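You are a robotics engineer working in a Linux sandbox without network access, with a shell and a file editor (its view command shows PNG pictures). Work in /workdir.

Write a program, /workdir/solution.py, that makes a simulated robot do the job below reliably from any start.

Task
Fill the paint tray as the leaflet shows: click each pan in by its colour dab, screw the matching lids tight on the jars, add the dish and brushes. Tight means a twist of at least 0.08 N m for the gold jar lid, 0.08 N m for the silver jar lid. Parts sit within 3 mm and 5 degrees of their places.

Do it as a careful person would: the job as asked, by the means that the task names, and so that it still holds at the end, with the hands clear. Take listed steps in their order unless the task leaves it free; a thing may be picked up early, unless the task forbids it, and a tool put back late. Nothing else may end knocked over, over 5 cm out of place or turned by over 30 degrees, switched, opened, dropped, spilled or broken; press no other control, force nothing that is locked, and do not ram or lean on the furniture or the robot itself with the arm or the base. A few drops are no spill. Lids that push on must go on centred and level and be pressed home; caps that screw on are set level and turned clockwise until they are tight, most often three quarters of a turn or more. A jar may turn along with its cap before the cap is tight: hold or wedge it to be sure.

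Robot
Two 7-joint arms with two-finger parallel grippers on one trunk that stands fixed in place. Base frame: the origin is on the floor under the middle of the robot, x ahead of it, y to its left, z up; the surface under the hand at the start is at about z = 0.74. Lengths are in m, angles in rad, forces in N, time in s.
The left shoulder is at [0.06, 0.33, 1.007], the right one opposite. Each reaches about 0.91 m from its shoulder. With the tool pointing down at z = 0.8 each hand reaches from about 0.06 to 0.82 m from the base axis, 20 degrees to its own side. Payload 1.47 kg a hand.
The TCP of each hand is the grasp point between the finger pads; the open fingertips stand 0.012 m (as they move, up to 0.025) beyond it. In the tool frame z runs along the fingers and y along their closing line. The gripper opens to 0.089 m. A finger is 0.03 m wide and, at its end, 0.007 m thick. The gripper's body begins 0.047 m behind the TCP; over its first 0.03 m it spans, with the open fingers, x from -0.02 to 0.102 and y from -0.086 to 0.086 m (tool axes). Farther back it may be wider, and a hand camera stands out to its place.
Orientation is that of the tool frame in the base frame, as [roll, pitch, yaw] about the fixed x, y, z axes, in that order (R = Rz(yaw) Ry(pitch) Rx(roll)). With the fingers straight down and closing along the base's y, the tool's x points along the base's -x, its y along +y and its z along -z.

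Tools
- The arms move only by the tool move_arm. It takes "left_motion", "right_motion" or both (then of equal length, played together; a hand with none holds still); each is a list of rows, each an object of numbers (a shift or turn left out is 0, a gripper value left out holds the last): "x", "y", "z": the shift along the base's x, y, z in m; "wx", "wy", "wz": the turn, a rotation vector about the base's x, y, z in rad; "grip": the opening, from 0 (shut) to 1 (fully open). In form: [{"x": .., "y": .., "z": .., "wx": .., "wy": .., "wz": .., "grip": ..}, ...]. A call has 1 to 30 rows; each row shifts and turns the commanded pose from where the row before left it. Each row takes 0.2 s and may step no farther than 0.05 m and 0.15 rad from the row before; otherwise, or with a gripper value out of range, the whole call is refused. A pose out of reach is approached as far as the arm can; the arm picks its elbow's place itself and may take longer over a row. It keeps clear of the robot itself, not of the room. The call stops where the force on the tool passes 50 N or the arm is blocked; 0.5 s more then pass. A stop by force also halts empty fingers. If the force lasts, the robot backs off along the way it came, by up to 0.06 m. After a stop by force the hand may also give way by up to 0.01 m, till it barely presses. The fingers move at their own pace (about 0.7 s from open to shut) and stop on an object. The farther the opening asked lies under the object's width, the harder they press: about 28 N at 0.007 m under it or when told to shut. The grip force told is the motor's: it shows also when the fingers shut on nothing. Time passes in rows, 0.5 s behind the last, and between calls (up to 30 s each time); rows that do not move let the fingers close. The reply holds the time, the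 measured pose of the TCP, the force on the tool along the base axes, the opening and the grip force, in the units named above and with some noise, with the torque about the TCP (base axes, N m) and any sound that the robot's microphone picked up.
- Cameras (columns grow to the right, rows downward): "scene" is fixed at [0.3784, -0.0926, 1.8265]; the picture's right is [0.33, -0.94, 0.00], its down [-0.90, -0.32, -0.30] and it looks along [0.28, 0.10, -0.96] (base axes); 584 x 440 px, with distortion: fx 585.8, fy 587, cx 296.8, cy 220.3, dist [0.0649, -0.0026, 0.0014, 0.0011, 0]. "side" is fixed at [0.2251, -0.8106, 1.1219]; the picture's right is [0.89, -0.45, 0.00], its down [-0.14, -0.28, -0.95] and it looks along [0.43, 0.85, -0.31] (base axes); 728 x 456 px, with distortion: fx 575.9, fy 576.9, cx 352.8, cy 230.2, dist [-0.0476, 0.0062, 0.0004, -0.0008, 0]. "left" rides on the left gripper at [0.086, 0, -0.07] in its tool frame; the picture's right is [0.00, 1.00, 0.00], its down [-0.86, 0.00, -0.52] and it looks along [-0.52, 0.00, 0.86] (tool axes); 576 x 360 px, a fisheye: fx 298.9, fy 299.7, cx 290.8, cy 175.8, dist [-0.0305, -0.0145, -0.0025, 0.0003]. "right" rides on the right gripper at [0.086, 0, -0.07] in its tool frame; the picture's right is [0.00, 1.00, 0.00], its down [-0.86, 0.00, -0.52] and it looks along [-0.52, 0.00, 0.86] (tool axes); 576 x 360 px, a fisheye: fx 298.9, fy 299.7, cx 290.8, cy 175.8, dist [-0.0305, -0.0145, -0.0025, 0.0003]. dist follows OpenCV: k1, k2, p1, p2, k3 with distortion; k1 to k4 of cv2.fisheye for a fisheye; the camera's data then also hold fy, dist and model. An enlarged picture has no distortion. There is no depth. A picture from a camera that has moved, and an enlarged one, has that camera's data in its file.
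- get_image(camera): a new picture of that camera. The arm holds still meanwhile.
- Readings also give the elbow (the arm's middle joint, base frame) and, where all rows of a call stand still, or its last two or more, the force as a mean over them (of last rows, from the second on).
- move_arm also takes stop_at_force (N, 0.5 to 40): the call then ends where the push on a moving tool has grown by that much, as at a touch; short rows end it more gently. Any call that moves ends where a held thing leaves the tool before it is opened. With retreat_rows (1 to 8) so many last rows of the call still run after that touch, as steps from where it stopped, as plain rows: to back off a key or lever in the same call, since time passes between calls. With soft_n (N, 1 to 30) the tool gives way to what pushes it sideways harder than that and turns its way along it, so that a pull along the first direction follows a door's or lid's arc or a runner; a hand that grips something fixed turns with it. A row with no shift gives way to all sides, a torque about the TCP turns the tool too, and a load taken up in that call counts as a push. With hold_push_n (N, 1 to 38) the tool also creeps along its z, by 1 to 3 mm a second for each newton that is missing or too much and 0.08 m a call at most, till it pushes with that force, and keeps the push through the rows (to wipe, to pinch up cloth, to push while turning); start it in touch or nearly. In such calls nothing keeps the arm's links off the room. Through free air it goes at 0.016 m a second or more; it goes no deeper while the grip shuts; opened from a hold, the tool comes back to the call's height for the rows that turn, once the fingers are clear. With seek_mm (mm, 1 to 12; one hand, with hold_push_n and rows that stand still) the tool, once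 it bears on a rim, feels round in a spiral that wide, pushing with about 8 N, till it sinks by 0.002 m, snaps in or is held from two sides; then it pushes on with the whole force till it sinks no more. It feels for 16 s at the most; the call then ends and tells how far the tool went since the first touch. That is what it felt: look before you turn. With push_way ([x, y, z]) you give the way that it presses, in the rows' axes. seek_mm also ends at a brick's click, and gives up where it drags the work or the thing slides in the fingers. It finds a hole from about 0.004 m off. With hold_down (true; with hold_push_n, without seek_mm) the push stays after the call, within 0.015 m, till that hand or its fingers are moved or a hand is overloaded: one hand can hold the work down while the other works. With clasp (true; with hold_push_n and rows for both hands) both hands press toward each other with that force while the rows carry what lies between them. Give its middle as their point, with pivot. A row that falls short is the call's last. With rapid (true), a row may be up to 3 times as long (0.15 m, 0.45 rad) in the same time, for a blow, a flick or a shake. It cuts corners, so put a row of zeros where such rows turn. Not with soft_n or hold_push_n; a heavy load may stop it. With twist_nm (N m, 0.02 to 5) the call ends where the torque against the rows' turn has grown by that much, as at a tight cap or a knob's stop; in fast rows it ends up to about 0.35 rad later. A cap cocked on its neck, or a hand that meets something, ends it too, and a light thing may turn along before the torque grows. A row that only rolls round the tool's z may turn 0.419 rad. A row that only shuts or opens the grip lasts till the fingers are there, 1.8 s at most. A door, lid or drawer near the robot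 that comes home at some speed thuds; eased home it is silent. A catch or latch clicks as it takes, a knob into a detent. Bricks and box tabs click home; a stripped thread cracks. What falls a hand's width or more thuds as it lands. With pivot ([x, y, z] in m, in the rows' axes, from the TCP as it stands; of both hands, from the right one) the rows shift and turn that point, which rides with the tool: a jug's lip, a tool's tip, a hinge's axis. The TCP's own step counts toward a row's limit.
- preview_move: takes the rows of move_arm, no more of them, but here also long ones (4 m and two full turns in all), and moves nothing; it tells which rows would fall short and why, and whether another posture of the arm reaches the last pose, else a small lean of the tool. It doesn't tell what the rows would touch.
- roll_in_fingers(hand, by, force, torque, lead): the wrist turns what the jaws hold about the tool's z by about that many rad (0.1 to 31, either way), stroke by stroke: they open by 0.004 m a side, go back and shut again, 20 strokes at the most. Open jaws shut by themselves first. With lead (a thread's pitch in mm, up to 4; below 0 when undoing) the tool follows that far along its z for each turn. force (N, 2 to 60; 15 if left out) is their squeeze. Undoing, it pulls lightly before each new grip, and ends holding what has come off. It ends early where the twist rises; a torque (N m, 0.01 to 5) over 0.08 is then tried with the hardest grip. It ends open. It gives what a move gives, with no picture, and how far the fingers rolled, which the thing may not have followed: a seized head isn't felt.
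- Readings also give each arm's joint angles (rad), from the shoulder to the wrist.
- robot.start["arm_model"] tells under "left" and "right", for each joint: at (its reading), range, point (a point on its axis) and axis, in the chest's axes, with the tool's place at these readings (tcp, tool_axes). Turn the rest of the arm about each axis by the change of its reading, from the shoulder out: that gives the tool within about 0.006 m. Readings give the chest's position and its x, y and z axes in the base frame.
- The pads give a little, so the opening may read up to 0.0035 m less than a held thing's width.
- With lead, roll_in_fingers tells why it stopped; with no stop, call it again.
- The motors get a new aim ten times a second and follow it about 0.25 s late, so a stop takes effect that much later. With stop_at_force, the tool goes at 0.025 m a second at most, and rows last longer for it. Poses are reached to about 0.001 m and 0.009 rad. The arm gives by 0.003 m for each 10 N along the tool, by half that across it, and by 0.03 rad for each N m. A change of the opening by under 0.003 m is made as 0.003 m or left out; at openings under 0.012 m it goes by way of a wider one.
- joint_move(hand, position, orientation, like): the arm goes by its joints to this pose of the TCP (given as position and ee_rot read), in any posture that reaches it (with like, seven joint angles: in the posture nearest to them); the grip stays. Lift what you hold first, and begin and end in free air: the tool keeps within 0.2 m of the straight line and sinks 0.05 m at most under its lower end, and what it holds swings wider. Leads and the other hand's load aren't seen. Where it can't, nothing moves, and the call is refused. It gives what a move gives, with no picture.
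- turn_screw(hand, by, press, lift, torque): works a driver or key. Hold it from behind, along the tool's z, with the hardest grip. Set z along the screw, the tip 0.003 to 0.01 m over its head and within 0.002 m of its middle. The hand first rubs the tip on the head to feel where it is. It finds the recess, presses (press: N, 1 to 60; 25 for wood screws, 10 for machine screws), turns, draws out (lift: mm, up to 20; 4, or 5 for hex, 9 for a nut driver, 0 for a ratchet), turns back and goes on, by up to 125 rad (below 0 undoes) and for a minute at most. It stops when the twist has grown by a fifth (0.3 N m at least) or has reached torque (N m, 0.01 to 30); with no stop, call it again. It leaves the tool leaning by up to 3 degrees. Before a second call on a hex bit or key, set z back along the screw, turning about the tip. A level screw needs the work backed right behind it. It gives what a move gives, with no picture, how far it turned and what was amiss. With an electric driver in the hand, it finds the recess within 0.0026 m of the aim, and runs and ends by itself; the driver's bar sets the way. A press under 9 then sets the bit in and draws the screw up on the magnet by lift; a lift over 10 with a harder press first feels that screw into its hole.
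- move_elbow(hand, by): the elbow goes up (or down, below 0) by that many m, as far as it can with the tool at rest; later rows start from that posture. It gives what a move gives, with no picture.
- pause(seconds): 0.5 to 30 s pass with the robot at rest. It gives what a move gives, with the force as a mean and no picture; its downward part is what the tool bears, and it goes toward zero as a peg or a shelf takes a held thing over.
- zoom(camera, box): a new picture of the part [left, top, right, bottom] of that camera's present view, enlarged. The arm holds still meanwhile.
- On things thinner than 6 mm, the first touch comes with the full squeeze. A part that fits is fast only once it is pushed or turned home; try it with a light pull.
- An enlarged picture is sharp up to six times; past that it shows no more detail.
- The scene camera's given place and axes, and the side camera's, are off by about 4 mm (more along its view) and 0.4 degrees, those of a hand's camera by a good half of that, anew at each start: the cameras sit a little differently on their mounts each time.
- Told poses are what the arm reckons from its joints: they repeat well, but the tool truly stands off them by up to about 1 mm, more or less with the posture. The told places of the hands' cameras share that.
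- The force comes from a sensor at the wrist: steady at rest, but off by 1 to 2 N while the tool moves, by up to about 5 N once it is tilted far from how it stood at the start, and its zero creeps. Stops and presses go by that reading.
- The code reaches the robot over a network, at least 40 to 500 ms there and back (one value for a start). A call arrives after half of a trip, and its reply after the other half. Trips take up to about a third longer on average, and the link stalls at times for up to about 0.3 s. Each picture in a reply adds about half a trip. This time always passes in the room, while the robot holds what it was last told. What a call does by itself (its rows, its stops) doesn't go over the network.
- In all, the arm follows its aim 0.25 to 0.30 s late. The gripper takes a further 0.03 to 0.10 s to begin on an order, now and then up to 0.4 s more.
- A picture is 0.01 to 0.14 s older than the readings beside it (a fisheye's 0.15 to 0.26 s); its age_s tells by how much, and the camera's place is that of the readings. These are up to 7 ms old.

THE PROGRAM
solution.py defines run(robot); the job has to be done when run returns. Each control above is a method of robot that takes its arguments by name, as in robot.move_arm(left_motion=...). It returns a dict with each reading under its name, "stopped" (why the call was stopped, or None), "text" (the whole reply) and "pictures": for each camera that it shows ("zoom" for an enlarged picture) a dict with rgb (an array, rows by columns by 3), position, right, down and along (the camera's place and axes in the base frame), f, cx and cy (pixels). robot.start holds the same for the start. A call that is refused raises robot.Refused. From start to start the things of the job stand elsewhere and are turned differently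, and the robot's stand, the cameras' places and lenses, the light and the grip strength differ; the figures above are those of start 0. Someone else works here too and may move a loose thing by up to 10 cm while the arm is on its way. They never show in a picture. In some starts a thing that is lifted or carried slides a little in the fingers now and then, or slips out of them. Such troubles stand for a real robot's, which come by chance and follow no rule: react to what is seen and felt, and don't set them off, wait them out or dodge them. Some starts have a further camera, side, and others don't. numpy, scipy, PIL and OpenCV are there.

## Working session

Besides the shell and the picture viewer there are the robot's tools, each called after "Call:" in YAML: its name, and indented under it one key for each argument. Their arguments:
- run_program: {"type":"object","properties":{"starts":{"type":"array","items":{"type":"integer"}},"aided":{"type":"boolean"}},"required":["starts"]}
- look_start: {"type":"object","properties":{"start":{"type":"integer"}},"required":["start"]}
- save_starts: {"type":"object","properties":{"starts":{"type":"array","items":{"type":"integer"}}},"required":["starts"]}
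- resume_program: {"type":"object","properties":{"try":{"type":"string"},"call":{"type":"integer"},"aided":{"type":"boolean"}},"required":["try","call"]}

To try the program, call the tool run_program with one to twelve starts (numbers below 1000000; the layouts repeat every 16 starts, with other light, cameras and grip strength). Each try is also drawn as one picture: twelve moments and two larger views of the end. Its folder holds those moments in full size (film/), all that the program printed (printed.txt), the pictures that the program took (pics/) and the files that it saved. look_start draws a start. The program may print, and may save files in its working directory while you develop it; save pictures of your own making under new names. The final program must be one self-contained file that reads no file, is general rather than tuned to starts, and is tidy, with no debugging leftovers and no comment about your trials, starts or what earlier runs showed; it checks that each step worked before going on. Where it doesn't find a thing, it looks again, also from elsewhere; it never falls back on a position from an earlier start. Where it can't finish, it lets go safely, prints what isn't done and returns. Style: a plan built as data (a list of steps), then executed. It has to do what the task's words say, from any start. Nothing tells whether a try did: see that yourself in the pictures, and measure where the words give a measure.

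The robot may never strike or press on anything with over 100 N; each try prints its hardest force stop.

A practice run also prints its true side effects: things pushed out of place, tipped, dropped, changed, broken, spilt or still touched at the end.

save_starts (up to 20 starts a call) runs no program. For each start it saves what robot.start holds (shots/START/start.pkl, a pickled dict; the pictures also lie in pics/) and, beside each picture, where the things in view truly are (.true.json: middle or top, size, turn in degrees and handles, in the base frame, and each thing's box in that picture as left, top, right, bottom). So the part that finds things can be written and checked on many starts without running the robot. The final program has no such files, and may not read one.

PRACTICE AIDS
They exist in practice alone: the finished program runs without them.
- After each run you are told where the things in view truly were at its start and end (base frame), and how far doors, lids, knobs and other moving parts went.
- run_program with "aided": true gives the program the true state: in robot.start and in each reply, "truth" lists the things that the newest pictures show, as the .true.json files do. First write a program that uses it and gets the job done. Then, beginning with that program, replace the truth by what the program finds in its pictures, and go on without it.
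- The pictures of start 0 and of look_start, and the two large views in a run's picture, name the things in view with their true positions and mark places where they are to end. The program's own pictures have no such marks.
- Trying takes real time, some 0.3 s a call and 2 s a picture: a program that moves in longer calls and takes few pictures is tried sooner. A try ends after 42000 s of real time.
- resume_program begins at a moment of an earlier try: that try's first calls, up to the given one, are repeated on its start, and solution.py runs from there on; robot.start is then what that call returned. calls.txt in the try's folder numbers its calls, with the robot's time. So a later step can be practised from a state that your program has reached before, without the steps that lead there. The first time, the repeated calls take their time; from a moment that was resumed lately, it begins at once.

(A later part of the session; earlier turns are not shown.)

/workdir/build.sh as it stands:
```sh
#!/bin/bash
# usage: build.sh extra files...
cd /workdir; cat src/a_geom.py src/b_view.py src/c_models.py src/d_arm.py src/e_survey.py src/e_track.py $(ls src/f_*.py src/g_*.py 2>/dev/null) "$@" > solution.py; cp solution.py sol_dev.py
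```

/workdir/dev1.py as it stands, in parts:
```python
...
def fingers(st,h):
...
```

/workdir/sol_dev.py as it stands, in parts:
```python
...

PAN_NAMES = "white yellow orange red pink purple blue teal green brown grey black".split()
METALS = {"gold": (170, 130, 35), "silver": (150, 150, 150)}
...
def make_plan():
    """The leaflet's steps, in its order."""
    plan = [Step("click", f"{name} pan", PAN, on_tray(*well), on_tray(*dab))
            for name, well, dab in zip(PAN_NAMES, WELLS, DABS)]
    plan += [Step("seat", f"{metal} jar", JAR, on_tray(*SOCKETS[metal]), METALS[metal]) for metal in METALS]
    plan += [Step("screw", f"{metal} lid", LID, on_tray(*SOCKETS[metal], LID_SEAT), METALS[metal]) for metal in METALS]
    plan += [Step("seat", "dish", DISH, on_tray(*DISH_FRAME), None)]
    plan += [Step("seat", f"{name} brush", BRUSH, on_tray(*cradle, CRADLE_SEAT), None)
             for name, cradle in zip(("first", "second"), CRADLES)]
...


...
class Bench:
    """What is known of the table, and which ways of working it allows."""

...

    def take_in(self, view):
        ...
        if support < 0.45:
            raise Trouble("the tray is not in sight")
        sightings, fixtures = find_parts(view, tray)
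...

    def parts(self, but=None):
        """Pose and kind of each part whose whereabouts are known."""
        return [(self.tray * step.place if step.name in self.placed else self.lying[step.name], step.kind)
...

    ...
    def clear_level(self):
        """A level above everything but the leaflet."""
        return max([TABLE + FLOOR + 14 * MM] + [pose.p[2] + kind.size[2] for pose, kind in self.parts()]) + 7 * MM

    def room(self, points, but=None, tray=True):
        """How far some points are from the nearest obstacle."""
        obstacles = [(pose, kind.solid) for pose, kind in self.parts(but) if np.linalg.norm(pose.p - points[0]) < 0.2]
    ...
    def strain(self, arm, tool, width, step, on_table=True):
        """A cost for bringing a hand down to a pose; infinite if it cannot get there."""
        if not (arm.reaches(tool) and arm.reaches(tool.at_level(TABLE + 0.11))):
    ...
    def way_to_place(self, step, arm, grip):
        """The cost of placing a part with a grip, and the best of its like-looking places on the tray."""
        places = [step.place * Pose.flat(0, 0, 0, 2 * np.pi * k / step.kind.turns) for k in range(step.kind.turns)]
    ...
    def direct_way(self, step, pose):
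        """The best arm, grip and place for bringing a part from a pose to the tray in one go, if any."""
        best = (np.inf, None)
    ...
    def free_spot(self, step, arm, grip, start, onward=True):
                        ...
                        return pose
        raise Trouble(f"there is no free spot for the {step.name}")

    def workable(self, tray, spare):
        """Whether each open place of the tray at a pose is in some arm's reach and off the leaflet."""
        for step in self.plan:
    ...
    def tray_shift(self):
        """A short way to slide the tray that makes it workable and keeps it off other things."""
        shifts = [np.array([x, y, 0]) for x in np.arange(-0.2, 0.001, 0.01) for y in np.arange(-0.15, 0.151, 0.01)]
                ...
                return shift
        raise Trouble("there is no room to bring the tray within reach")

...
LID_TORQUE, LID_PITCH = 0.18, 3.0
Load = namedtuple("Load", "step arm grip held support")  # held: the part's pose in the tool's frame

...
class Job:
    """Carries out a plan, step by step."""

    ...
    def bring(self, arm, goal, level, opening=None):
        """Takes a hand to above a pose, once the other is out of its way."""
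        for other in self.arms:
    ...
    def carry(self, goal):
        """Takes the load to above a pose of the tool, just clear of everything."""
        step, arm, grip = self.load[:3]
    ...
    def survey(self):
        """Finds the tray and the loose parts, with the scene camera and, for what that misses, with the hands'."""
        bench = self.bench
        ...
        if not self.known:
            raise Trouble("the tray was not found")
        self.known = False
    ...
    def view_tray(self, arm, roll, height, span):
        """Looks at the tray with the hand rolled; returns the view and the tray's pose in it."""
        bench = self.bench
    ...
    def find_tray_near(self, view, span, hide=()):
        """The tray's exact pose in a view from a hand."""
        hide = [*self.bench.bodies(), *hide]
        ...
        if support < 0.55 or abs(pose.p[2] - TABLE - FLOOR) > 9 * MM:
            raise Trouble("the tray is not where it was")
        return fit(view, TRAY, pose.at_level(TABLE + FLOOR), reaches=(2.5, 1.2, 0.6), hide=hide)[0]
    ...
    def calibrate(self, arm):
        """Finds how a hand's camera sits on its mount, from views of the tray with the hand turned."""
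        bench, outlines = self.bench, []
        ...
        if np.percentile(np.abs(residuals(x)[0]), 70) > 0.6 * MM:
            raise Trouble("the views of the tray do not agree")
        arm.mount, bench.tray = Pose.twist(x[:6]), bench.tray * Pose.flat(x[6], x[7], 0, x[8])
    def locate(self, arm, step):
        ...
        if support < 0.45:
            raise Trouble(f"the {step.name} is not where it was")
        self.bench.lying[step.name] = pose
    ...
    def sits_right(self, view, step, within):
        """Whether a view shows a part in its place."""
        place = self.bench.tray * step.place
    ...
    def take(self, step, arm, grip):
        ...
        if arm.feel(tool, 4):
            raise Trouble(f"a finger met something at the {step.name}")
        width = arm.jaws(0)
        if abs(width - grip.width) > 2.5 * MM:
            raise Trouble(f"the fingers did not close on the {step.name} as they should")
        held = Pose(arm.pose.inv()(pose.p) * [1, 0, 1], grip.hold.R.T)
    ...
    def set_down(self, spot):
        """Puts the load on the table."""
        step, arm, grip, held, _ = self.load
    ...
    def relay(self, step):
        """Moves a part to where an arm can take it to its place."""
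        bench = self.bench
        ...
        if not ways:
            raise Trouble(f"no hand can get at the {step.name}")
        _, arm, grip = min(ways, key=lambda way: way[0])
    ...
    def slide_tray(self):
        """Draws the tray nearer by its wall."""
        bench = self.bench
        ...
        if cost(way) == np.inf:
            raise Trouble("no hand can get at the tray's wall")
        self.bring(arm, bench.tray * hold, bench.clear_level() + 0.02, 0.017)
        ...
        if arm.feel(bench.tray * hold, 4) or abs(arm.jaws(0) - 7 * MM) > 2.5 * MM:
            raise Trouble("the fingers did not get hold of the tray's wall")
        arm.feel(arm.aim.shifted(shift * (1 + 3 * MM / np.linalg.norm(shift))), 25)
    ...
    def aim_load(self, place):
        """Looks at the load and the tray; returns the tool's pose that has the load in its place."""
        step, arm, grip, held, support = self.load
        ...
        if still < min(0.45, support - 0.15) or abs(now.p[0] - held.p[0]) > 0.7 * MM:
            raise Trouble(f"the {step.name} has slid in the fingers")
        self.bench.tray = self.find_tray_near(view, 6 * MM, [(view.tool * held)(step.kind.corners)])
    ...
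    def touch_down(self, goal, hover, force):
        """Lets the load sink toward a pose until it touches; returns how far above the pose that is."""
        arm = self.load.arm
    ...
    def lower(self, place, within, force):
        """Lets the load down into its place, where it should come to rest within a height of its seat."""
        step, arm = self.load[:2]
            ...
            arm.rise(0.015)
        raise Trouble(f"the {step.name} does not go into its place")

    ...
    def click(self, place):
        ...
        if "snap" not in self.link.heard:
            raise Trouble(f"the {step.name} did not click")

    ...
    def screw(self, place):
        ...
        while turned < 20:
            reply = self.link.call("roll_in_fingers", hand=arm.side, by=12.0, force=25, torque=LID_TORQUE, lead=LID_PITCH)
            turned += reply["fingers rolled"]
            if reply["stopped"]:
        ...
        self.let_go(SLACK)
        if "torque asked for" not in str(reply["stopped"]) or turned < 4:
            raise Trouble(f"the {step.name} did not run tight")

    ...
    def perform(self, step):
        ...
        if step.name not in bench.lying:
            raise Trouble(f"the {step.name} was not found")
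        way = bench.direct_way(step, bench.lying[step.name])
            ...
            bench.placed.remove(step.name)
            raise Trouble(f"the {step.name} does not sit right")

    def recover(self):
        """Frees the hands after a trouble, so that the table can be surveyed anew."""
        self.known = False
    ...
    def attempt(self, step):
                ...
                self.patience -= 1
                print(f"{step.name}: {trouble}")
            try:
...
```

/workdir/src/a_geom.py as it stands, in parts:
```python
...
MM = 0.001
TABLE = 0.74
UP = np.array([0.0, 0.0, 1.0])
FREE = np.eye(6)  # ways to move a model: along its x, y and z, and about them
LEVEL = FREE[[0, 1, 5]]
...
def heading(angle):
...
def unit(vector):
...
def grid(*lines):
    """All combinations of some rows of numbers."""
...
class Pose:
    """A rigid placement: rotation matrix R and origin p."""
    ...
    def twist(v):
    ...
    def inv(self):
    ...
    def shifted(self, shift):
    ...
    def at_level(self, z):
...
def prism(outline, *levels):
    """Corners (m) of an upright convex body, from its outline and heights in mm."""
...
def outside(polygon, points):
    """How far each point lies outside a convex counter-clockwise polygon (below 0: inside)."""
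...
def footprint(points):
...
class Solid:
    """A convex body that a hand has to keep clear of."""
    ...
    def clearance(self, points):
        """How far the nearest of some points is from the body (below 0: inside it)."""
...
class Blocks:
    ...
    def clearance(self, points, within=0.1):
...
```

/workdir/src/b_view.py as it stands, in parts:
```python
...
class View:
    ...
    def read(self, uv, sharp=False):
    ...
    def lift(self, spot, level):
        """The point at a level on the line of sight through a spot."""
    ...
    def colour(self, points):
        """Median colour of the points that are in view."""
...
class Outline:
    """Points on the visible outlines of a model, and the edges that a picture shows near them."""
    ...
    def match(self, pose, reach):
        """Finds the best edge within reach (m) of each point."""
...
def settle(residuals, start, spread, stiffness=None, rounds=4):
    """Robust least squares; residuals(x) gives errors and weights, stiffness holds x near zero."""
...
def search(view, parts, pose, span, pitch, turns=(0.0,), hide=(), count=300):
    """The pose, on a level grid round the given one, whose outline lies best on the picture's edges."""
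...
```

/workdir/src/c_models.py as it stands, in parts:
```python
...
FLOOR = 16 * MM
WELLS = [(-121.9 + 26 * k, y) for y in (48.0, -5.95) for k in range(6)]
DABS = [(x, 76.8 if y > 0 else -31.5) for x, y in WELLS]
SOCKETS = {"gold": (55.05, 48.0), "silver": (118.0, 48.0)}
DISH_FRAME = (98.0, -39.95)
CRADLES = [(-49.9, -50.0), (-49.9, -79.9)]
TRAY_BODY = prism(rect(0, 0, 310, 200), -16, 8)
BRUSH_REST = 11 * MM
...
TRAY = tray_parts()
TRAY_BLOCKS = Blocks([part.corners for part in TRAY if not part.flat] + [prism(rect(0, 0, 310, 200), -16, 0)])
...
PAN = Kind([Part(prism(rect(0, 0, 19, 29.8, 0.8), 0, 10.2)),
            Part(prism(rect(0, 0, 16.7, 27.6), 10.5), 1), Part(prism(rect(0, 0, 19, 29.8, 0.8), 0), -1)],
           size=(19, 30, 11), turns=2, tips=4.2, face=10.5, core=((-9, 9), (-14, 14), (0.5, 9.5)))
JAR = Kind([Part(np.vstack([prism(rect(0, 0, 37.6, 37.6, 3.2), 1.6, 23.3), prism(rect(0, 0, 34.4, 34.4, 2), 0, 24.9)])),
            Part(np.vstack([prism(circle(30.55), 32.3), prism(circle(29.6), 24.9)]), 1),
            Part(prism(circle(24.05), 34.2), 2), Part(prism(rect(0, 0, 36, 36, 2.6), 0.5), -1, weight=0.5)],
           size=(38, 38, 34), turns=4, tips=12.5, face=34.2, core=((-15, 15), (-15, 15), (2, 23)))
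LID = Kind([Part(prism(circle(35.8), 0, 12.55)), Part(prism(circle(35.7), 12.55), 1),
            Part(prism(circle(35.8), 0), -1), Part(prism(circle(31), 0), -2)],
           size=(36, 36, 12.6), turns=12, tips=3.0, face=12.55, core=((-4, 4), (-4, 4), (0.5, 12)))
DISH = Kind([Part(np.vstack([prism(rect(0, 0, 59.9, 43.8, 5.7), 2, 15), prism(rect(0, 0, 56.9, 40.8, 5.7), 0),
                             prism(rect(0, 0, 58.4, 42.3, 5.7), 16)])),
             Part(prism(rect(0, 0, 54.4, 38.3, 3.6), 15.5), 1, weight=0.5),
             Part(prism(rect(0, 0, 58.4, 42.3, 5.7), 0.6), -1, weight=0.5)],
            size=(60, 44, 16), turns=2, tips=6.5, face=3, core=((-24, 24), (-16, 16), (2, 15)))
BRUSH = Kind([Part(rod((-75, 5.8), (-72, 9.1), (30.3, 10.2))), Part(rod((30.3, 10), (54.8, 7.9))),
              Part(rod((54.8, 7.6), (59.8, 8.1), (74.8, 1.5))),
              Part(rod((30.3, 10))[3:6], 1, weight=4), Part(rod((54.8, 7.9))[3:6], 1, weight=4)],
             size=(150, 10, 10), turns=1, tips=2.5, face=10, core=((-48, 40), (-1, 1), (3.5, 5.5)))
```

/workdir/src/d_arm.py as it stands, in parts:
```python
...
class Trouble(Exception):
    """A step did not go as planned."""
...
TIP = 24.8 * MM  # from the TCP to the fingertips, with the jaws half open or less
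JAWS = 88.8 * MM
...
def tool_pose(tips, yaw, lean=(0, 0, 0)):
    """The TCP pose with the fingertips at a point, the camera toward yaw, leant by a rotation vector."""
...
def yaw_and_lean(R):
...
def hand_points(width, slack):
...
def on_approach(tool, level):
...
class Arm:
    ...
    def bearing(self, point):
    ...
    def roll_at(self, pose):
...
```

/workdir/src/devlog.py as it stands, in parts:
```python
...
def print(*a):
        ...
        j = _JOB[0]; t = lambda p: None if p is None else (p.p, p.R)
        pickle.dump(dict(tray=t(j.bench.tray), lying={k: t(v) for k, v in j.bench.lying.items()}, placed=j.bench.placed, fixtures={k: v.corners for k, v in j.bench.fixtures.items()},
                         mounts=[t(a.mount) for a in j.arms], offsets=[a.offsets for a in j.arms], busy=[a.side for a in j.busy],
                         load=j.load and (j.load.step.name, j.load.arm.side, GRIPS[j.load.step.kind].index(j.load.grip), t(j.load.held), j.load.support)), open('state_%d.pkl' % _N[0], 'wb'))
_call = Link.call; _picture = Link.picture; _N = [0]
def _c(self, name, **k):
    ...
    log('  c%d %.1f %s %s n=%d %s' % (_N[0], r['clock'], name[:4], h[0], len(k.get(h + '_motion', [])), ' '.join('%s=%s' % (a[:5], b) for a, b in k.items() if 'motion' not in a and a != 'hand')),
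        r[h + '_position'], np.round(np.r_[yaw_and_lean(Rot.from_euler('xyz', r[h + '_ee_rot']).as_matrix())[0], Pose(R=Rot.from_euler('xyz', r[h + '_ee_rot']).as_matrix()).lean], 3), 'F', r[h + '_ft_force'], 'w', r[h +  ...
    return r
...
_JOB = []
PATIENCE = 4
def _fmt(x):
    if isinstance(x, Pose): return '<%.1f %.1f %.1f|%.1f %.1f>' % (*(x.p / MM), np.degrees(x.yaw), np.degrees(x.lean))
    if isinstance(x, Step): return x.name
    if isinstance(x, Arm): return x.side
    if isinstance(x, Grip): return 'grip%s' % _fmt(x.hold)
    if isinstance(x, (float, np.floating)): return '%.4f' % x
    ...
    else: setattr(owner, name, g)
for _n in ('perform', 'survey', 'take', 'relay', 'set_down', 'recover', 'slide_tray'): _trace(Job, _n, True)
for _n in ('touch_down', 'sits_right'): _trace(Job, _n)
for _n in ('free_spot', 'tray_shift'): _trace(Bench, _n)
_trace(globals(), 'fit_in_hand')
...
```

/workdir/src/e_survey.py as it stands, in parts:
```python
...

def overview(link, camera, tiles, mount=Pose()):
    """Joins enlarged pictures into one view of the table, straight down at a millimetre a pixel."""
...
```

```bash
cd /workdir; cat > src/f_plan.py <<'E'
# ---------------------------------------------------------------- the plan

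Step = namedtuple("Step", "action name kind place shade after")  # shade: a colour, or the dab that shows it

PAN_NAMES = "white yellow orange red pink purple blue teal green brown grey black".split()
METALS = {"gold": (170, 130, 35), "silver": (150, 150, 150)}
LID_SEAT, CRADLE_SEAT = 25.2, 6.3
DAB_FACE = prism(grid((-6, -3, 0, 3, 6), (-2, 0, 2)), 0)


def on_tray(x, y, z=0.0):
    return Pose(np.array([x, y, z]) * MM)


def make_plan():
    """The leaflet's steps, in its order."""
    plan = [Step("click", f"{name} pan", PAN, on_tray(*well), on_tray(*dab), None)
            for name, well, dab in zip(PAN_NAMES, WELLS, DABS)]
    plan += [Step("seat", f"{metal} jar", JAR, on_tray(*SOCKETS[metal]), METALS[metal], None) for metal in METALS]
    plan += [Step("screw", f"{metal} lid", LID, on_tray(*SOCKETS[metal], LID_SEAT), METALS[metal], f"{metal} jar")
             for metal in METALS]
    plan += [Step("seat", "dish", DISH, on_tray(*DISH_FRAME), None, None)]
    plan += [Step("seat", f"{name} brush", BRUSH, on_tray(*cradle, CRADLE_SEAT), None, None)
             for name, cradle in zip(("first", "second"), CRADLES)]
    return plan


# ---------------------------------------------------------------- grips

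# hold: the tool's pose on the part; rest: its pose over a spot on which it sets the part down;
# spin: a turn of a round part that is taken for none; upright: whether the part can be placed so
Grip = namedtuple("Grip", "hold rest width cost upright spin slack", defaults=(False, Pose(), 6 * MM))


def spans(kind):
    """Headings of the hand on a part, and the part's width between the fingers at each."""
    count = {LID: 12, BRUSH: 2}.get(kind, 4)
    return [(2 * np.pi * k / count, kind.size[0 if count == 4 and k % 2 else 1]) for k in range(count)]


def make_grips(kind):
    """Ways to hold an upright part. A leaning hand reaches farther, but only to fetch the part nearer."""
    grips = []
    for yaw, width in spans(kind):
        ahead, aside = heading(yaw), heading(yaw + np.pi / 2)
        cost = 0.0 if width == kind.size[1] else 1.0
        for shift in (0, 3 * MM, -3 * MM) if kind is PAN else (0,):
            hold = tool_pose(shift * ahead + kind.tips * UP, yaw)
            grips.append(Grip(hold, hold, width, cost + abs(shift) * 10, True))
        if kind is BRUSH:
            for lean in (-0.25, -0.12, 0.12, 0.25):
                spin = Pose(kind.middle) * Pose.twist(lean * FREE[3]) * Pose(-kind.middle)
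                grips.append(Grip(hold, hold, width, cost + 3 * abs(lean), True, spin))
            continue
        for lean in np.arange(0.15, 1.0, 0.1):
            tips = min(10.5, 17.5 * np.sin(lean)) * MM * ahead + max(kind.tips, (1.5 + 15 * np.sin(lean)) * MM) * UP
            hold = tool_pose(tips, yaw, -lean * aside)
            grips.append(Grip(hold, hold, width, cost / 2 + 4 * lean))
    return grips


GRIPS = {kind: make_grips(kind) for kind in (PAN, JAR, LID, DISH, BRUSH)}
WALL_GRIPS = [tool_pose(np.array([x, y, 2.5]) * MM, yaw + k * np.pi) for k in (0, 1) for x, y, yaw in
              ((98, -96.5, 0), (-57, 96.5, 0), (-151.5, 21, np.pi / 2), (151.5, -5, np.pi / 2))]


def righting_turns(kind, up):
    """For a part with a direction up: the tool's axes on it, its width there, the tool's lean at
    setting it down again, and a cost that counts the quarter turns still to be made after that."""
    ways = [(heading(yaw - np.pi / 2), width) for yaw, width in spans(kind)]
    ways += [(k * UP, kind.size[2]) for k in (-1, 1) if kind in (PAN, LID, DISH)]
    for across, width in ways:
        if abs(across @ up) > 0.55:
            continue
        down = unit(across * (across @ up) - up)
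        sides = [heading(k * np.pi / 2) for k in range(4)] if across[2] else [k * np.cross(UP, across) for k in (-1, 1)]
        faces = [(UP, 0)] * (not across[2]) + ([(side, 1) for side in sides] + [(-UP, 2)] * (not across[2])) * (kind is not BRUSH)
        for lean in (0, 0.2, -0.2, 0.4, -0.4, 0.6, 0.8, 1.0):
            R = np.c_[np.cross(across, down), across, down] @ Rot.from_rotvec([0, lean, 0]).as_matrix()
            for face, left in faces:
                flat = np.arctan2(face @ R[:, 0], -face @ R[:, 2])
                for tilt in {min(abs(flat), t) for t in ((0, 0.08) if left or kind is BRUSH else (0, 0.2, 0.45))}:
                    last = flat - np.sign(flat) * tilt
                    if -0.62 < last < 0.7:
                        yield R, width, last, 10 * left + 4 * tilt + abs(lean) + abs(last) + 3 * abs(across @ up)


def righting_grips(kind, up):
    """Grips that bring a part which lies anyhow to lie upright, or nearer to that; the best first."""
    options = []
    for R, width, lean, cost in righting_turns(kind, up):
        core = (kind.core - kind.middle) @ R
        low, high = core.min(0), core.max(0)
        tips = grid(np.arange(low[0] - 9 * MM, high[0] + 9.5 * MM, 3 * MM), [0],
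                    np.arange(low[2] + 2 * MM, high[2] + 4 * MM, 1.5 * MM))
        pinched = (np.abs(core[:, 0] - tips[:, :1]) < 14 * MM) & (core[:, 2] < tips[:, 2:] - MM)
        share = pinched.sum(1) / pinched.sum(1).max()
        aside = np.abs(pinched @ core[:, 0]) / (pinched.sum(1) + 1e-9)
        rest = tool_pose((0, 0, 0), 0.0, (0, -lean, 0))
        part = ((kind.corners - kind.middle) @ R @ rest.R[2]).min() - tips @ rest.R[2]
        drop = np.maximum(0, part - rest(hand_points(width, 0))[:, 2].min() + 1.5 * MM)
        costs = cost + 8 * np.maximum(0, 0.55 - share) + aside / 0.015 + drop / (4 * MM)
        options += [(costs[k], R, width, tips[k], rest, drop[k] - part[k])
                    for k in np.flatnonzero((share > 0.18) & (drop < 0.014))]
    for cost, R, width, tips, rest, height in sorted(options, key=lambda option: option[0]):
        hold = Pose(kind.middle + R @ (tips - TIP * UP), R)
        rest = rest.shifted((rest.R @ tips) * [1, 1, 0] + height * UP)
        yield Grip(hold, rest, width, cost, slack=3.5 * MM)


# ---------------------------------------------------------------- the bench

class Bench:
    """What is known of the table, and which ways of working it allows."""

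    def __init__(self, plan, arms):
        self.plan, self.arms = plan, arms
        self.tray = None
        self.lying = {}  # the poses of loose parts, by name
        self.astray = {}  # for parts that may lie anyhow, where they were last known to be
        self.placed = set()
        self.colours, self.fixtures = {}, {}
        self.reference = None  # the latest overview with no part astray
        self.failures = []  # poses of a tool at which something went wrong

    # -- what is where

    def missing(self, lying):
        return [step for step in self.plan if not any(step.name in known for known in (lying, self.astray, self.placed))]

    def take_in(self, view):
        """Reads a view from above; returns its overview and, in the tray's frame, the loose parts and the fixtures."""
        tray, support = find_tray(view)
        if support < 0.45:
            raise Trouble("the tray is not in sight")
        sightings, fixtures, loose = find_parts(view, tray)
        lying = {}
        for kind in GRIPS:
            steps = [step for step in self.missing({}) if step.kind is kind]
            seen = [sighting for sighting in sightings if sighting.kind is kind]
            if not steps or not seen:
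                continue
            colours = np.array([view.colour(sighting.pose(kind.face)) for sighting in seen])
            cost = np.zeros((len(steps), len(seen))) + [0.4 * (1 - s.score) + 0.01 * s.pose.p[0] for s in seen]
            for row, step in zip(cost, steps):
                if step.shade is not None:
                    shade = view.colour(tray(step.shade(DAB_FACE))) if kind is PAN else step.shade
                    row += np.nan_to_num(colour_gap(shade, colours), nan=0.5)
                if step.name in self.lying:
                    row -= [0.1 * (np.linalg.norm(s.pose.p - self.lying[step.name].p) < 0.025) for s in seen]
            for i, j in zip(*linear_sum_assignment(cost)):
                if cost[i, j] < 0.7:
                    lying[steps[i].name] = tray.inv() * seen[j].pose
                    self.colours.setdefault(steps[i].name, colours[j])
        fixtures = {name: tray.inv()(body) for name, body in fixtures.items() if name == "leaflet" or name not in self.fixtures}
        return Overview(view, tray, loose, set(self.placed)), lying, fixtures

    def adopt(self, lying, fixtures):
        self.lying = {name: self.tray * pose for name, pose in lying.items()}
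        self.fixtures.update({name: Solid(self.tray(body)) for name, body in fixtures.items()})

    def clues(self, step, overview, compare):
        """Stretches of an overview's lines of sight on which it shows something that is not accounted for."""
        view, into = overview.view, overview.tray * self.tray.inv()
        known = [pose(kind.corners) for pose, kind in self.parts(step)] + [s.corners for s in self.fixtures.values()]
        evidence = (overview.loose * (1 - silhouette(view, map(into, known), 6))).astype(np.float32)
        if compare and self.reference:
            added = [(overview.tray * other.place, other.kind, self.colours.get(other.name, 0))
                     for other in self.plan if other.name in self.placed - self.reference.placed]
            evidence += tray_changes(overview, self.reference, added)
        for spot in blobs(evidence, step.kind, self.astray[step.name]):
            yield into.inv()([view.lift(spot, TABLE + height) for height in (0.004, 0.064)])

    def parts(self, but=None):
        """Pose and kind of each part whose whereabouts are known."""
        return [(self.tray * step.place if step.name in self.placed else self.lying[step.name], step.kind)
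                for step in self.plan if step is not but and (step.name in self.placed or step.name in self.lying)]

    def bodies(self, but=None):
        return [pose(kind.corners) for pose, kind in self.parts(but)]

    def places(self, step):
        """A step's place on the tray, in each of the turns that look the same."""
        return [step.place * Pose.flat(0, 0, 0, 2 * np.pi * k / step.kind.turns) for k in range(step.kind.turns)]

    def in_place(self, step, pose):
        """Whether a part at a pose is in its place, or at least ready to be fastened there."""
        errors = [(self.tray * place).inv() * pose for place in self.places(step)]
        return any(np.hypot(*error.p[:2]) < 2 * MM and error.p[2] < (7 if step.kind is LID else 2) * MM and error.lean < 0.08
                   and (step.kind.round or abs(error.yaw) < 0.06) for error in errors)

    # -- room to work

    def clear_level(self):
        """A level above everything but the leaflet."""
        return max([TABLE + FLOOR + 14 * MM] + [body[:, 2].max() for body in self.bodies()]) + 7 * MM

    def room(self, points, but=None, tray=True):
        """How far some points are from the nearest obstacle."""
        obstacles = [(pose, kind.solid) for pose, kind in self.parts(but) if np.linalg.norm(pose.p - points[0]) < 0.2]
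        obstacles += [(Pose(), solid) for solid in self.fixtures.values()] + [(self.tray, TRAY_BLOCKS)] * tray
        return min([0.1] + [solid.clearance(pose.inv()(points)) for pose, solid in obstacles])

    def strain(self, arm, tool, width, slack, step, tray=True):
        """A cost for bringing a hand down to a pose; infinite if it cannot get there."""
        if not (arm.reaches(tool) and arm.reaches(on_approach(tool, TABLE + 0.11))):
            return np.inf
        points = tool(hand_points(width, slack))
        if points[:, 2].min() < TABLE + MM or (room := self.room(points, step, tray)) < 0.8 * MM:
            return np.inf
        failures = sum(np.linalg.norm(tool.p - other.p) < 5 * MM and np.trace(tool.R @ other.R.T) > 2.95 for other in self.failures)
        return (0.05 * arm.roll_at(tool) ** 2 + 2 * max(0.0, 1 - room / (4 * MM)) + 0.3 * (not arm.reaches(tool, 0.01))
                + 0.6 * failures)

    def ways_to_take(self, step, pose):
        """Cost, arm and grip of each way to take an upright part, the best first."""
        ways = [(grip.cost + self.strain(arm, pose * grip.spin * grip.hold, grip.width, grip.slack, step), arm, grip)
                for arm in self.arms for grip in GRIPS[step.kind]]
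        return sorted((way for way in ways if way[0] < np.inf), key=lambda way: way[0])

    def way_to_place(self, step, arm, grip):
        """The cost of placing a part with a grip, and the best of its like-looking places on the tray."""
        return min(((self.strain(arm, self.tray * place * grip.hold, grip.width, 4 * MM, step, False), place)
                    for place in self.places(step)), key=lambda way: way[0]) if grip.upright else (np.inf, None)

    def direct_way(self, step, pose):
        """The best arm, grip and place for bringing a part from a pose to the tray in one go, if any."""
        best = (np.inf, None)
        for cost, arm, grip in self.ways_to_take(step, pose):
            if cost < best[0]:
                strain, place = self.way_to_place(step, arm, grip)
                if cost + strain < best[0]:
                    best = (cost + strain, (arm, grip, place))
        return best[1]

    def way_to_right(self, step, pose):
        """The best arm and grip for taking up a part that lies anyhow."""
        best = (np.inf, None)
        for grip in righting_grips(step.kind, pose.R[2]):
            if grip.cost >= best[0]:
                break
            tool = pose * grip.hold
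            for arm in self.arms:
                cost = grip.cost + self.strain(arm, tool, grip.width, grip.slack, step)
                if cost < best[0] and all(self.room(on_approach(tool, tool.p[2] + rise)(hand_points(grip.width, grip.slack)), step) > 0
                                          for rise in (8 * MM, 16 * MM)):
                    best = (cost, (arm, grip))
        if best[1] is None:
            raise Trouble(f"no hand can get at the {step.name}")
        return best[1]

    def free_spot(self, step, arm, grip, start, onward):
        """A pose on the open table where an arm can set a part down; onward, one to place it from."""
        goal, half = (self.tray * step.place).p, np.linalg.norm(step.kind.size[:2]) / 2
        spots = sorted(grid(np.arange(0.35, 0.76, 0.02), np.arange(-0.5, 0.5, 0.02), [TABLE]),
                       key=lambda spot: np.linalg.norm(spot - start) + np.linalg.norm(spot - goal) * (1.3 if onward else 0.3))
        yaw, lean = yaw_and_lean(grip.rest.R)
        rolls = (0.8, -0.8, 1.4, -1.4) if np.linalg.norm(lean) > 0.5 else (0, 0.8, -0.8, 1.6, -1.6)
        for margin in (0.03, 0.012):
            for spot in spots:
                if self.room(spot[None] + 5 * MM * UP, step) < min(half, 0.04) + margin:
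                    continue
                for pose in (Pose.flat(*spot, arm.bearing(spot) + roll - yaw) for roll in rolls):
                    body = (pose * grip.rest * grip.hold.inv())(step.kind.skin)
                    if (self.strain(arm, pose * grip.rest, grip.width, 6 * MM, step) < 0.3 and body[:, 0].min() > 0.32
                            and self.room(body, step) > margin and (not onward or self.direct_way(step, pose))):
                        return pose
        raise Trouble(f"there is no free spot for the {step.name}")

    def workable(self, tray, spare):
        """Whether each open place of the tray at a pose is in some arm's reach and off the leaflet."""
        for step in self.plan:
            spot = (tray * step.place).p
            if step.name not in self.placed:
                if not any(arm.reaches(tool_pose((*spot[:2], TABLE + 0.085), arm.bearing(spot)), spare) for arm in self.arms):
                    return False
                if "leaflet" in self.fixtures and self.fixtures["leaflet"].clearance(np.array([[*spot[:2], TABLE]])) < 0.055:
                    return False
        return True

    def tray_shift(self):
        """A short way to slide the tray that makes it workable and keeps it off other things."""
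        others = [pose(kind.corners) for pose, kind in self.parts() if pose.p[2] < TABLE + FLOOR - 2 * MM]
        others = np.vstack(others + [solid.corners for solid in self.fixtures.values()] + [[0, 0, 0]])

        def cost(shift):
            swept = footprint(np.vstack([self.tray(TRAY_BODY), self.tray(TRAY_BODY) + shift]))
            return np.linalg.norm(shift) + 3 * max(0.0, 0.015 - outside(swept, others).min())

        shifts = grid(np.arange(-0.2, 0.001, 0.01), np.arange(-0.15, 0.151, 0.01), [0])
        for shift in sorted(shifts, key=cost):
            if (self.tray(TRAY_BODY) + shift)[:, 0].min() > 0.28 and self.workable(self.tray.shifted(shift), 0.008):
                return shift
        raise Trouble("there is no room to bring the tray within reach")


E
cat > src/g_job.py <<'E'
# ---------------------------------------------------------------- the work

TRIES, PATIENCE = 8, 40  # troubles put up with in one step, and in all
FAULTS = (Trouble, ArithmeticError, LookupError, ValueError, cv2.error)
CLICK_FORCES = (22, 31, 38, 43, 47)
LID_TORQUE, LID_PITCH, LID_CAUGHT = 0.18, 3.0, 6.5 * MM
SURE, LIKELY = 1.5, 0.6  # evidence for the pose of a part that has gone astray
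STILL = [{"x": 0.0}] * 3
Load = namedtuple("Load", "step arm grip origin held support")  # held: the part's pose in the tool's frame


def fit_in_hand(view, kind, held):
    """Fits a held part along the fingers' width; returns its pose in the tool's frame and its support."""
    pose, support = fit(view, kind.parts, view.tool * held, np.array([[*held.R[0], 0, 0, 0]]), (2.5, 1.2, 0.6), step=0.6 * MM)
    return view.tool.inv() * pose, support


class Job:
    """Carries out a plan, step by step."""

    def __init__(self, robot, plan):
        self.link = Link(robot)
        self.arms = [Arm(self.link, side) for side in ("left", "right")]
        self.plan, self.bench = plan, Bench(plan, self.arms)
        self.busy = set(self.arms)  # the arms that are over the table
        self.load, self.target = None, None  # what is in a hand, and the pose at which a hand last set to work
        self.overview = None  # of the table, for as long as the bench is as surveyed
        self.fastened = set()  # the parts that were heard to click or felt to run tight
        self.troubles = Counter()

    # -- getting about

    def park(self, arm):
        if arm in self.busy:
            side = np.sign(arm.shoulder[1])
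            arm.unwind()
            arm.travel(tool_pose([0.22, 0.52 * side, 1.05], -0.5 * side), TABLE + 0.145)
            self.busy.remove(arm)

    def bring(self, arm, goal, level, **options):
        """Takes a hand to above a pose, once the other is out of its way."""
        for other in self.arms:
            if other is not arm:
                self.park(other)
        self.busy.add(arm)
        if not self.load:
            arm.unwind()
        arm.travel(goal, level, **options)

    def carry(self, goal):
        """Takes the load to above a pose of the tool, just clear of everything."""
        step, arm, grip, _, held, _ = self.load
        points = np.vstack([held(step.kind.corners), hand_points(grip.width, 0)])
        hang = max(-(points @ R[2]).min() for R in (arm.aim.R, goal.R))
        self.target = goal
        self.bring(arm, goal, self.bench.clear_level() + hang + 0.012 * np.linalg.norm(arm.aim.R[2] - goal.R[2]), speed=0.14)

    def nearest(self, spot):
        return sorted(self.arms, key=lambda arm: np.linalg.norm(arm.shoulder - spot))

    # -- looking

    def survey(self):
        """Finds the tray and the loose parts, with the scene camera and, for what that misses, with the hands'."""
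        bench, overviews, lying, fixtures = self.bench, [], {}, {}
        self.overview = None
        for looker in (None, *self.arms):
            try:
                overview, parts, bodies = bench.take_in(self.overlook(looker))
            except Trouble as trouble:
                print(trouble)
                continue
            overviews.append(overview)
            lying, fixtures = {**parts, **lying}, {**bodies, **fixtures}
            if looker is None and not bench.astray:
                bench.reference = overview
            if not bench.missing(lying):
                break
        if not overviews:
            raise Trouble("the tray was not found")
        bench.tray = overviews[0].tray
        bench.adopt(lying, fixtures)
        arms = self.nearest(bench.tray.p)
        for arm in arms[::-1]:
            if arm.mount is None:
                self.calibrate(arm)
            elif arm is arms[0]:
                bench.tray = self.view_tray(arm, 0.0, 0.14, 0.024)[1]
        bench.adopt(lying, fixtures)
        self.overview = overviews[0]

    def overlook(self, arm):
        """A view of the table from above, by the scene camera or by a hand's."""
        for other in self.arms:
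            if other is not arm:
                self.park(other)
        if arm is None:
            return top_view(self.link, "scene", 8)
        self.bring(arm, tool_pose([0.6, 0.75 * arm.shoulder[1], 1.1], 0.0, (0, -0.45, 0)), 1.03, opening=JAWS)
        return top_view(self.link, arm.side, 4, arm.mount or Pose())

    def hover(self, arm, spot, roll, height):
        """Brings an open, rolled hand as nearly above a spot as it can get."""
        for back in sorted(np.arange(-0.1, 0.4, 0.02), key=abs):
            near = spot - back * heading(arm.bearing(spot))
            tool = tool_pose((*near[:2], TABLE + height), arm.bearing(near) + roll)
            if arm.reaches(tool, 0.02) and self.bench.room(tool(hand_points(JAWS, 0))) > 0.02:
                return self.bring(arm, tool, tool.p[2], opening=JAWS)
        raise Trouble(f"the {arm.side} hand has no room to look from")

    def view_tray(self, arm, roll, height, span):
        """Looks at the tray with the hand rolled; returns the view and the tray's pose in it."""
        middle = self.bench.tray.p
        self.hover(arm, middle - 0.05 * heading(arm.bearing(middle) + roll), roll, height)
        view = arm.look(np.r_[(middle + arm.aim.p)[:2] / 2, middle[2]], 0.6)
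        return view, self.find_tray_near(view, span)

    def find_tray_near(self, view, span, hide=()):
        """The tray's exact pose in a view from a hand."""
        hide = [*self.bench.bodies(), *hide]
        pose = search(view, TRAY, self.bench.tray, span, max(MM, span / 12), hide=hide)[0]
        pose, support = fit(view, TRAY, pose, FREE[[0, 1, 2, 5]], (4, 2.5, 1.2, 0.6), hide)
        if support < 0.55 or abs(pose.p[2] - TABLE - FLOOR) > 9 * MM:
            self.overview = None
            raise Trouble("the tray is not where it was")
        return fit(view, TRAY, pose.at_level(TABLE + FLOOR), LEVEL, (2.5, 1.2, 0.6), hide)[0]

    def calibrate(self, arm):
        """Finds how a hand's camera sits on its mount, from views of the tray with the hand turned."""
        bench, outlines = self.bench, []
        for roll, height in ((0.0, 0.16), (2.2, 0.085), (0.8, 0.11), (-0.8, 0.085), (-2.2, 0.1)):
            view, pose = self.view_tray(arm, roll, height, 0.012 if outlines else 0.024)
            if not outlines:
                bench.tray = pose
            pose = fit(view, TRAY, pose, FREE[[0, 1, 2, 5]], (2, 1), bench.bodies())[0]
            pose = fit(view, TRAY, pose, FREE, (0.8, 0.5), bench.bodies())[0]
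            outlines.append(Outline(view, TRAY, pose, bench.bodies()))
            outlines[-1].match(pose, 0.4 * MM)

        def residuals(x):
            tray, mount = bench.tray * Pose.flat(x[6], x[7], 0, x[8]), Pose.twist(x[:6])
            return (np.concatenate([outline.errors(tray, outline.view.told * mount) for outline in outlines]),
                    np.concatenate([outline.strength for outline in outlines]))

        x = np.zeros(9)
        for spread in (10, 2, 0.4):
            x = settle(residuals, x, spread * MM, [0.7] * 6 + [0.0] * 3)
        if np.percentile(np.abs(residuals(x)[0]), 70) > 0.6 * MM:
            raise Trouble("the views of the tray do not agree")
        arm.mount, bench.tray = Pose.twist(x[:6]), bench.tray * Pose.flat(x[6], x[7], 0, x[8])

    def locate(self, arm, step):
        """The exact pose of an upright part under a hand."""
        kind, guess, found = step.kind, self.bench.lying[step.name], []
        view = arm.look(guess.p, 0.6 if kind is BRUSH else 0.42)
        for level in (TABLE, TABLE + BRUSH_REST) if kind is BRUSH else (guess.p[2],):
            turns = [0.0] if kind.round else np.radians([-8, -4, 0, 4, 8])
            pose = search(view, kind.parts, guess.at_level(level), 14 * MM, MM, turns, count=120)[0]
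            found.append(fit(view, kind.parts, pose, kind.free, (2, 1.2, 0.6), step=0.7 * MM))
        pose, support = max(found, key=lambda item: item[1])
        if support < 0.45:
            raise Trouble(f"the {step.name} is not where it was")
        return pose

    def inspect(self, step, low, high):
        """Looks from three sides for a part that lies anyhow between two points; returns its pose and the evidence."""
        bench, spot, views = self.bench, (2 * low + high) / 3, []
        arm = self.nearest(spot)[0]
        for roll in (-1.9, 0.0, 1.9):
            self.hover(arm, spot, roll, 0.09)
            views.append(arm.look(spot, 0.6 if step.kind is BRUSH else 0.42))
        known = [(TRAY, bench.tray)] + [(kind.parts, pose) for pose, kind in bench.parts(step) if np.linalg.norm(pose.p - spot) < 0.2]
        return find_in_space(views, step.kind, low, high, known,
                             lambda points: min(bench.room(points, step), points[:, 2].min() - TABLE))

    def leads(self, step):
        """Where to look for a part that has gone astray: where the scene camera sees something odd,
        where the part was lost, and where the hands' cameras see something odd."""
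        bench = self.bench
        yield from bench.clues(step, self.overview, True)
        yield np.array([[*bench.astray[step.name][:2], TABLE + height] for height in (0.004, 0.064)])
        for arm in self.nearest(bench.astray[step.name]):
            yield from bench.clues(step, bench.take_in(self.overlook(arm))[0], False)

    def track_down(self, step):
        """The pose of a part that has gone astray."""
        best, tried = (None, LIKELY), []
        for line in self.leads(step):
            if all(np.linalg.norm(line[0] - other) > 0.012 for other in tried):
                tried.append(line[0])
                best = max(best, self.inspect(step, *line), key=lambda item: item[1])
                if best[1] > SURE or (best[0] and len(tried) > 2):
                    break
        if best[0] is None:
            raise Trouble(f"the {step.name} was not found")
        return best[0]

    def look_at_load(self, arm, kind):
        return arm.look(arm.pose(np.array([15, 0, 35]) * MM), 0.6 if kind is BRUSH else 0.5)

    def sits_right(self, view, step):
        """Whether a view shows a part in its place."""
        place = self.bench.tray * step.place
        hide = [body for body in self.bench.bodies(step) if body[:, 2].max() > place.p[2] + step.kind.size[2] - MM]
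        pose, support = fit(view, step.kind.parts, place, step.kind.free, (2.5, 1.2, 0.7), hide, 0.7 * MM)
        error = place.inv() * pose
        return support > 0.4 and np.linalg.norm(error.p) < 2.5 * MM and abs(error.yaw) < np.radians(4)

    # -- handling

    def take(self, step, arm, grip, exact=False):
        """Closes a hand on a part and measures how it sits between the fingers."""
        bench, kind = self.bench, step.kind
        pose = bench.lying[step.name]
        self.target = tool = pose * grip.spin * grip.hold
        level = max(bench.clear_level() + tool.p[2] - tool(hand_points(grip.width, grip.slack))[:, 2].min(), tool.p[2] + 0.03)
        self.bring(arm, on_approach(tool, level), level, opening=grip.width + 2 * grip.slack)
        if not exact:
            pose = self.locate(arm, step)
            tool = pose * grip.spin * grip.hold
        arm.move(on_approach(tool, level))
        if arm.feel(tool, 4):
            raise Trouble(f"a finger met something at the {step.name}")
        if abs(arm.jaws(0) - grip.width) > 2.5 * MM:
            bench.astray[step.name] = pose.p
            raise Trouble(f"the fingers did not close on the {step.name} as they should")
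        held = grip.hold.inv()
        held = held.shifted((arm.pose.inv()(pose(kind.middle)) - held(kind.middle)) * [1, 0, 1])
        self.load = Load(step, arm, grip, pose, held, 0.0)
        del bench.lying[step.name]
        if not exact:
            self.load = Load(step, arm, grip, pose, *fit_in_hand(self.look_at_load(arm, kind), kind, held))

    def let_go(self, slack):
        """Opens the fingers and lifts them clear. Until it is seen to lie well, the part counts as astray."""
        step, arm, grip, _, held, _ = self.load
        self.bench.astray[step.name] = (arm.pose * held)(step.kind.middle)
        self.load = None
        arm.jaws(max(grip.width, arm.width) + 2 * slack)
        arm.rise(step.kind.size[2] + 0.02)

    def set_down(self, spot):
        """Puts the load on the table."""
        step, arm, grip, _, held, _ = self.load
        tool = spot * grip.rest
        self.carry(tool)
        arm.feel(tool.shifted(0.012 * UP), 4) or arm.feel(tool.shifted(-6 * MM * UP), 3, 0.01)
        pose, width = arm.pose * held, arm.width
        self.let_go(6 * MM)
        if grip.rest is grip.hold and abs(pose.p[2] - TABLE) < 5 * MM and abs(width - grip.width) < 2.5 * MM:
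            self.bench.lying[step.name] = Pose.flat(*pose.p[:2], TABLE, pose.yaw)
            del self.bench.astray[step.name]

    def relay(self, step):
        """Moves a part to where an arm can take it to its place."""
        bench = self.bench
        start = bench.lying[step.name]
        ways = bench.ways_to_take(step, start)
        if not ways:
            return self.right(step, start)
        _, arm, grip = ways[0]
        spot = bench.free_spot(step, arm, grip, start.p, True)
        self.take(step, arm, grip)
        self.set_down(spot)

    def right(self, step, pose):
        """Takes up a part that lies anyhow, and sets it on the open table, upright or a quarter turn nearer to that."""
        bench = self.bench
        arm, grip = bench.way_to_right(step, pose)
        spot = bench.free_spot(step, arm, grip, pose.p, False)
        bench.lying[step.name] = pose
        self.take(step, arm, grip, exact=True)
        if arm.feel(arm.aim.shifted(0.01 * UP), 5):
            self.let_go(grip.slack)
            raise Trouble(f"the {step.name} is stuck")
        self.set_down(spot)

    def slide_tray(self):
        """Draws the tray nearer by its wall."""
        bench = self.bench
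        shift, level = bench.tray_shift(), bench.clear_level() + 0.045

        def cost(way):
            arm, hold = way
            tool = bench.tray * hold
            strain = sum(bench.strain(arm, tool.shifted(k * shift), 7 * MM, 4 * MM, None, False) for k in (0, 1))
            return strain + 10 * abs(np.cross(tool.p - bench.tray.p, unit(shift))[2])

        arm, hold = way = min(((arm, hold) for arm in self.arms for hold in WALL_GRIPS), key=cost)
        if cost(way) == np.inf:
            raise Trouble("no hand can get at the tray's wall")
        self.target = bench.tray * hold
        self.bring(arm, self.target, level, opening=0.017)
        bench.tray = self.find_tray_near(arm.look(self.target(TIP * UP), 0.6), 8 * MM)
        arm.move((bench.tray * hold).at_level(level))
        if arm.feel(bench.tray * hold, 4) or abs(arm.jaws(0) - 7 * MM) > 2.5 * MM:
            raise Trouble("the fingers did not get hold of the tray's wall")
        self.overview = None
        arm.feel(arm.aim.shifted(shift + 3 * MM * unit(shift)), 25)
        arm.jaws(0.017)
        arm.rise(0.05)

    def aim_load(self, place):
        """Looks at the load and the tray; returns the tool's pose that has the load in its place."""
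        step, arm, _, _, held, support = self.load
        view = self.look_at_load(arm, step.kind)
        self.bench.tray = self.find_tray_near(view, 6 * MM, [(view.tool * held)(step.kind.corners)])
        now, still = fit_in_hand(view, step.kind, held)
        if still < min(0.45, support - 0.15) or abs(now.p[0] - held.p[0]) > 0.7 * MM:
            raise Trouble(f"the {step.name} has slid in the fingers")
        return self.bench.tray * place * held.inv()

    def touch_down(self, goal, hover, force):
        """Lets the load sink toward a pose until it touches; returns how far above the pose that is."""
        arm = self.load.arm
        above = goal.shifted(hover * UP)
        arm.move(above.at_level(arm.aim.p[2]))
        if not arm.feel(above, 4):
            miss = (above.p - arm.pose.p) * [1, 1, 0]
            arm.feel(arm.aim.shifted(0.7 * miss - 3 * MM * UP), force)
            arm.feel(arm.aim.at_level(goal.p[2] - 6 * MM), force, 0.01)
        return arm.pose.p[2] - goal.p[2]

    def lower(self, place, within, force):
        """Lets the load down into its place, where it should come to rest within a height of its seat."""
        step, arm = self.load[:2]
        for shift in (0.0, 0.8 * MM, -0.8 * MM):
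            goal = self.aim_load(place) * Pose((shift, 0, 0))
            if self.touch_down(goal, (15 if step.kind in (JAR, BRUSH) else 10) * MM, force) < within:
                return
            arm.rise(0.015)
        raise Trouble(f"the {step.name} does not go into its place")

    def press_home(self, step, arm, yaw):
        """Presses on a pan in its well with shut fingers until it is heard to click."""
        tips = tool_pose((self.bench.tray * step.place)(PAN.size[2] * UP), yaw)
        if "snap" not in self.link.heard:
            arm.move(tips.at_level(arm.aim.p[2]), opening=0.0)
            if arm.feel(tips.shifted(5 * MM * UP), 4) or arm.feel(tips.shifted(-6 * MM * UP), 3, 0.01):
                arm.press(CLICK_FORCES, lambda: "snap" in self.link.heard)
            arm.move(tips.shifted(0.025 * UP))
            arm.jaws(0.045)
        if "snap" not in self.link.heard:
            raise Trouble(f"the {step.name} did not click")
        self.fastened.add(step.name)

    def tighten(self, least):
        """Turns the held lid, which its thread has caught, until it is tight; that takes some radians at least."""
        step, arm = self.load[:2]
        turned, stopped = 0.0, None
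        try:
            while turned < 20 and not stopped:
                reply = self.link.call("roll_in_fingers", hand=arm.side, by=12.0, force=25, torque=LID_TORQUE, lead=LID_PITCH)
                turned, stopped = turned + max(reply["fingers rolled"], 1.0), reply["stopped"]
        finally:
            arm.resume(anew=True)
            self.let_go(6 * MM)
        if "torque asked for" not in str(stopped) or turned < least:
            raise Trouble(f"the {step.name} did not run tight")
        self.fastened.add(step.name)

    # -- the actions of the plan

    def click(self, place):
        step, arm = self.load[:2]
        self.link.heard = ""
        self.lower(place, 2.1 * MM, 5)
        self.let_go(3.5 * MM)
        self.press_home(step, arm, yaw_and_lean(arm.aim.R)[0])

    def seat(self, place):
        self.lower(place, 1.8 * MM, 6)
        self.let_go(4 * MM)

    def screw(self, place):
        step, arm = self.load[:2]
        for _ in range(2):
            goal = self.aim_load(place)
            self.touch_down(goal, 15 * MM, 3)
            arm.feel(arm.aim.at_level(goal.p[2] - 6 * MM), 6, 0.005)
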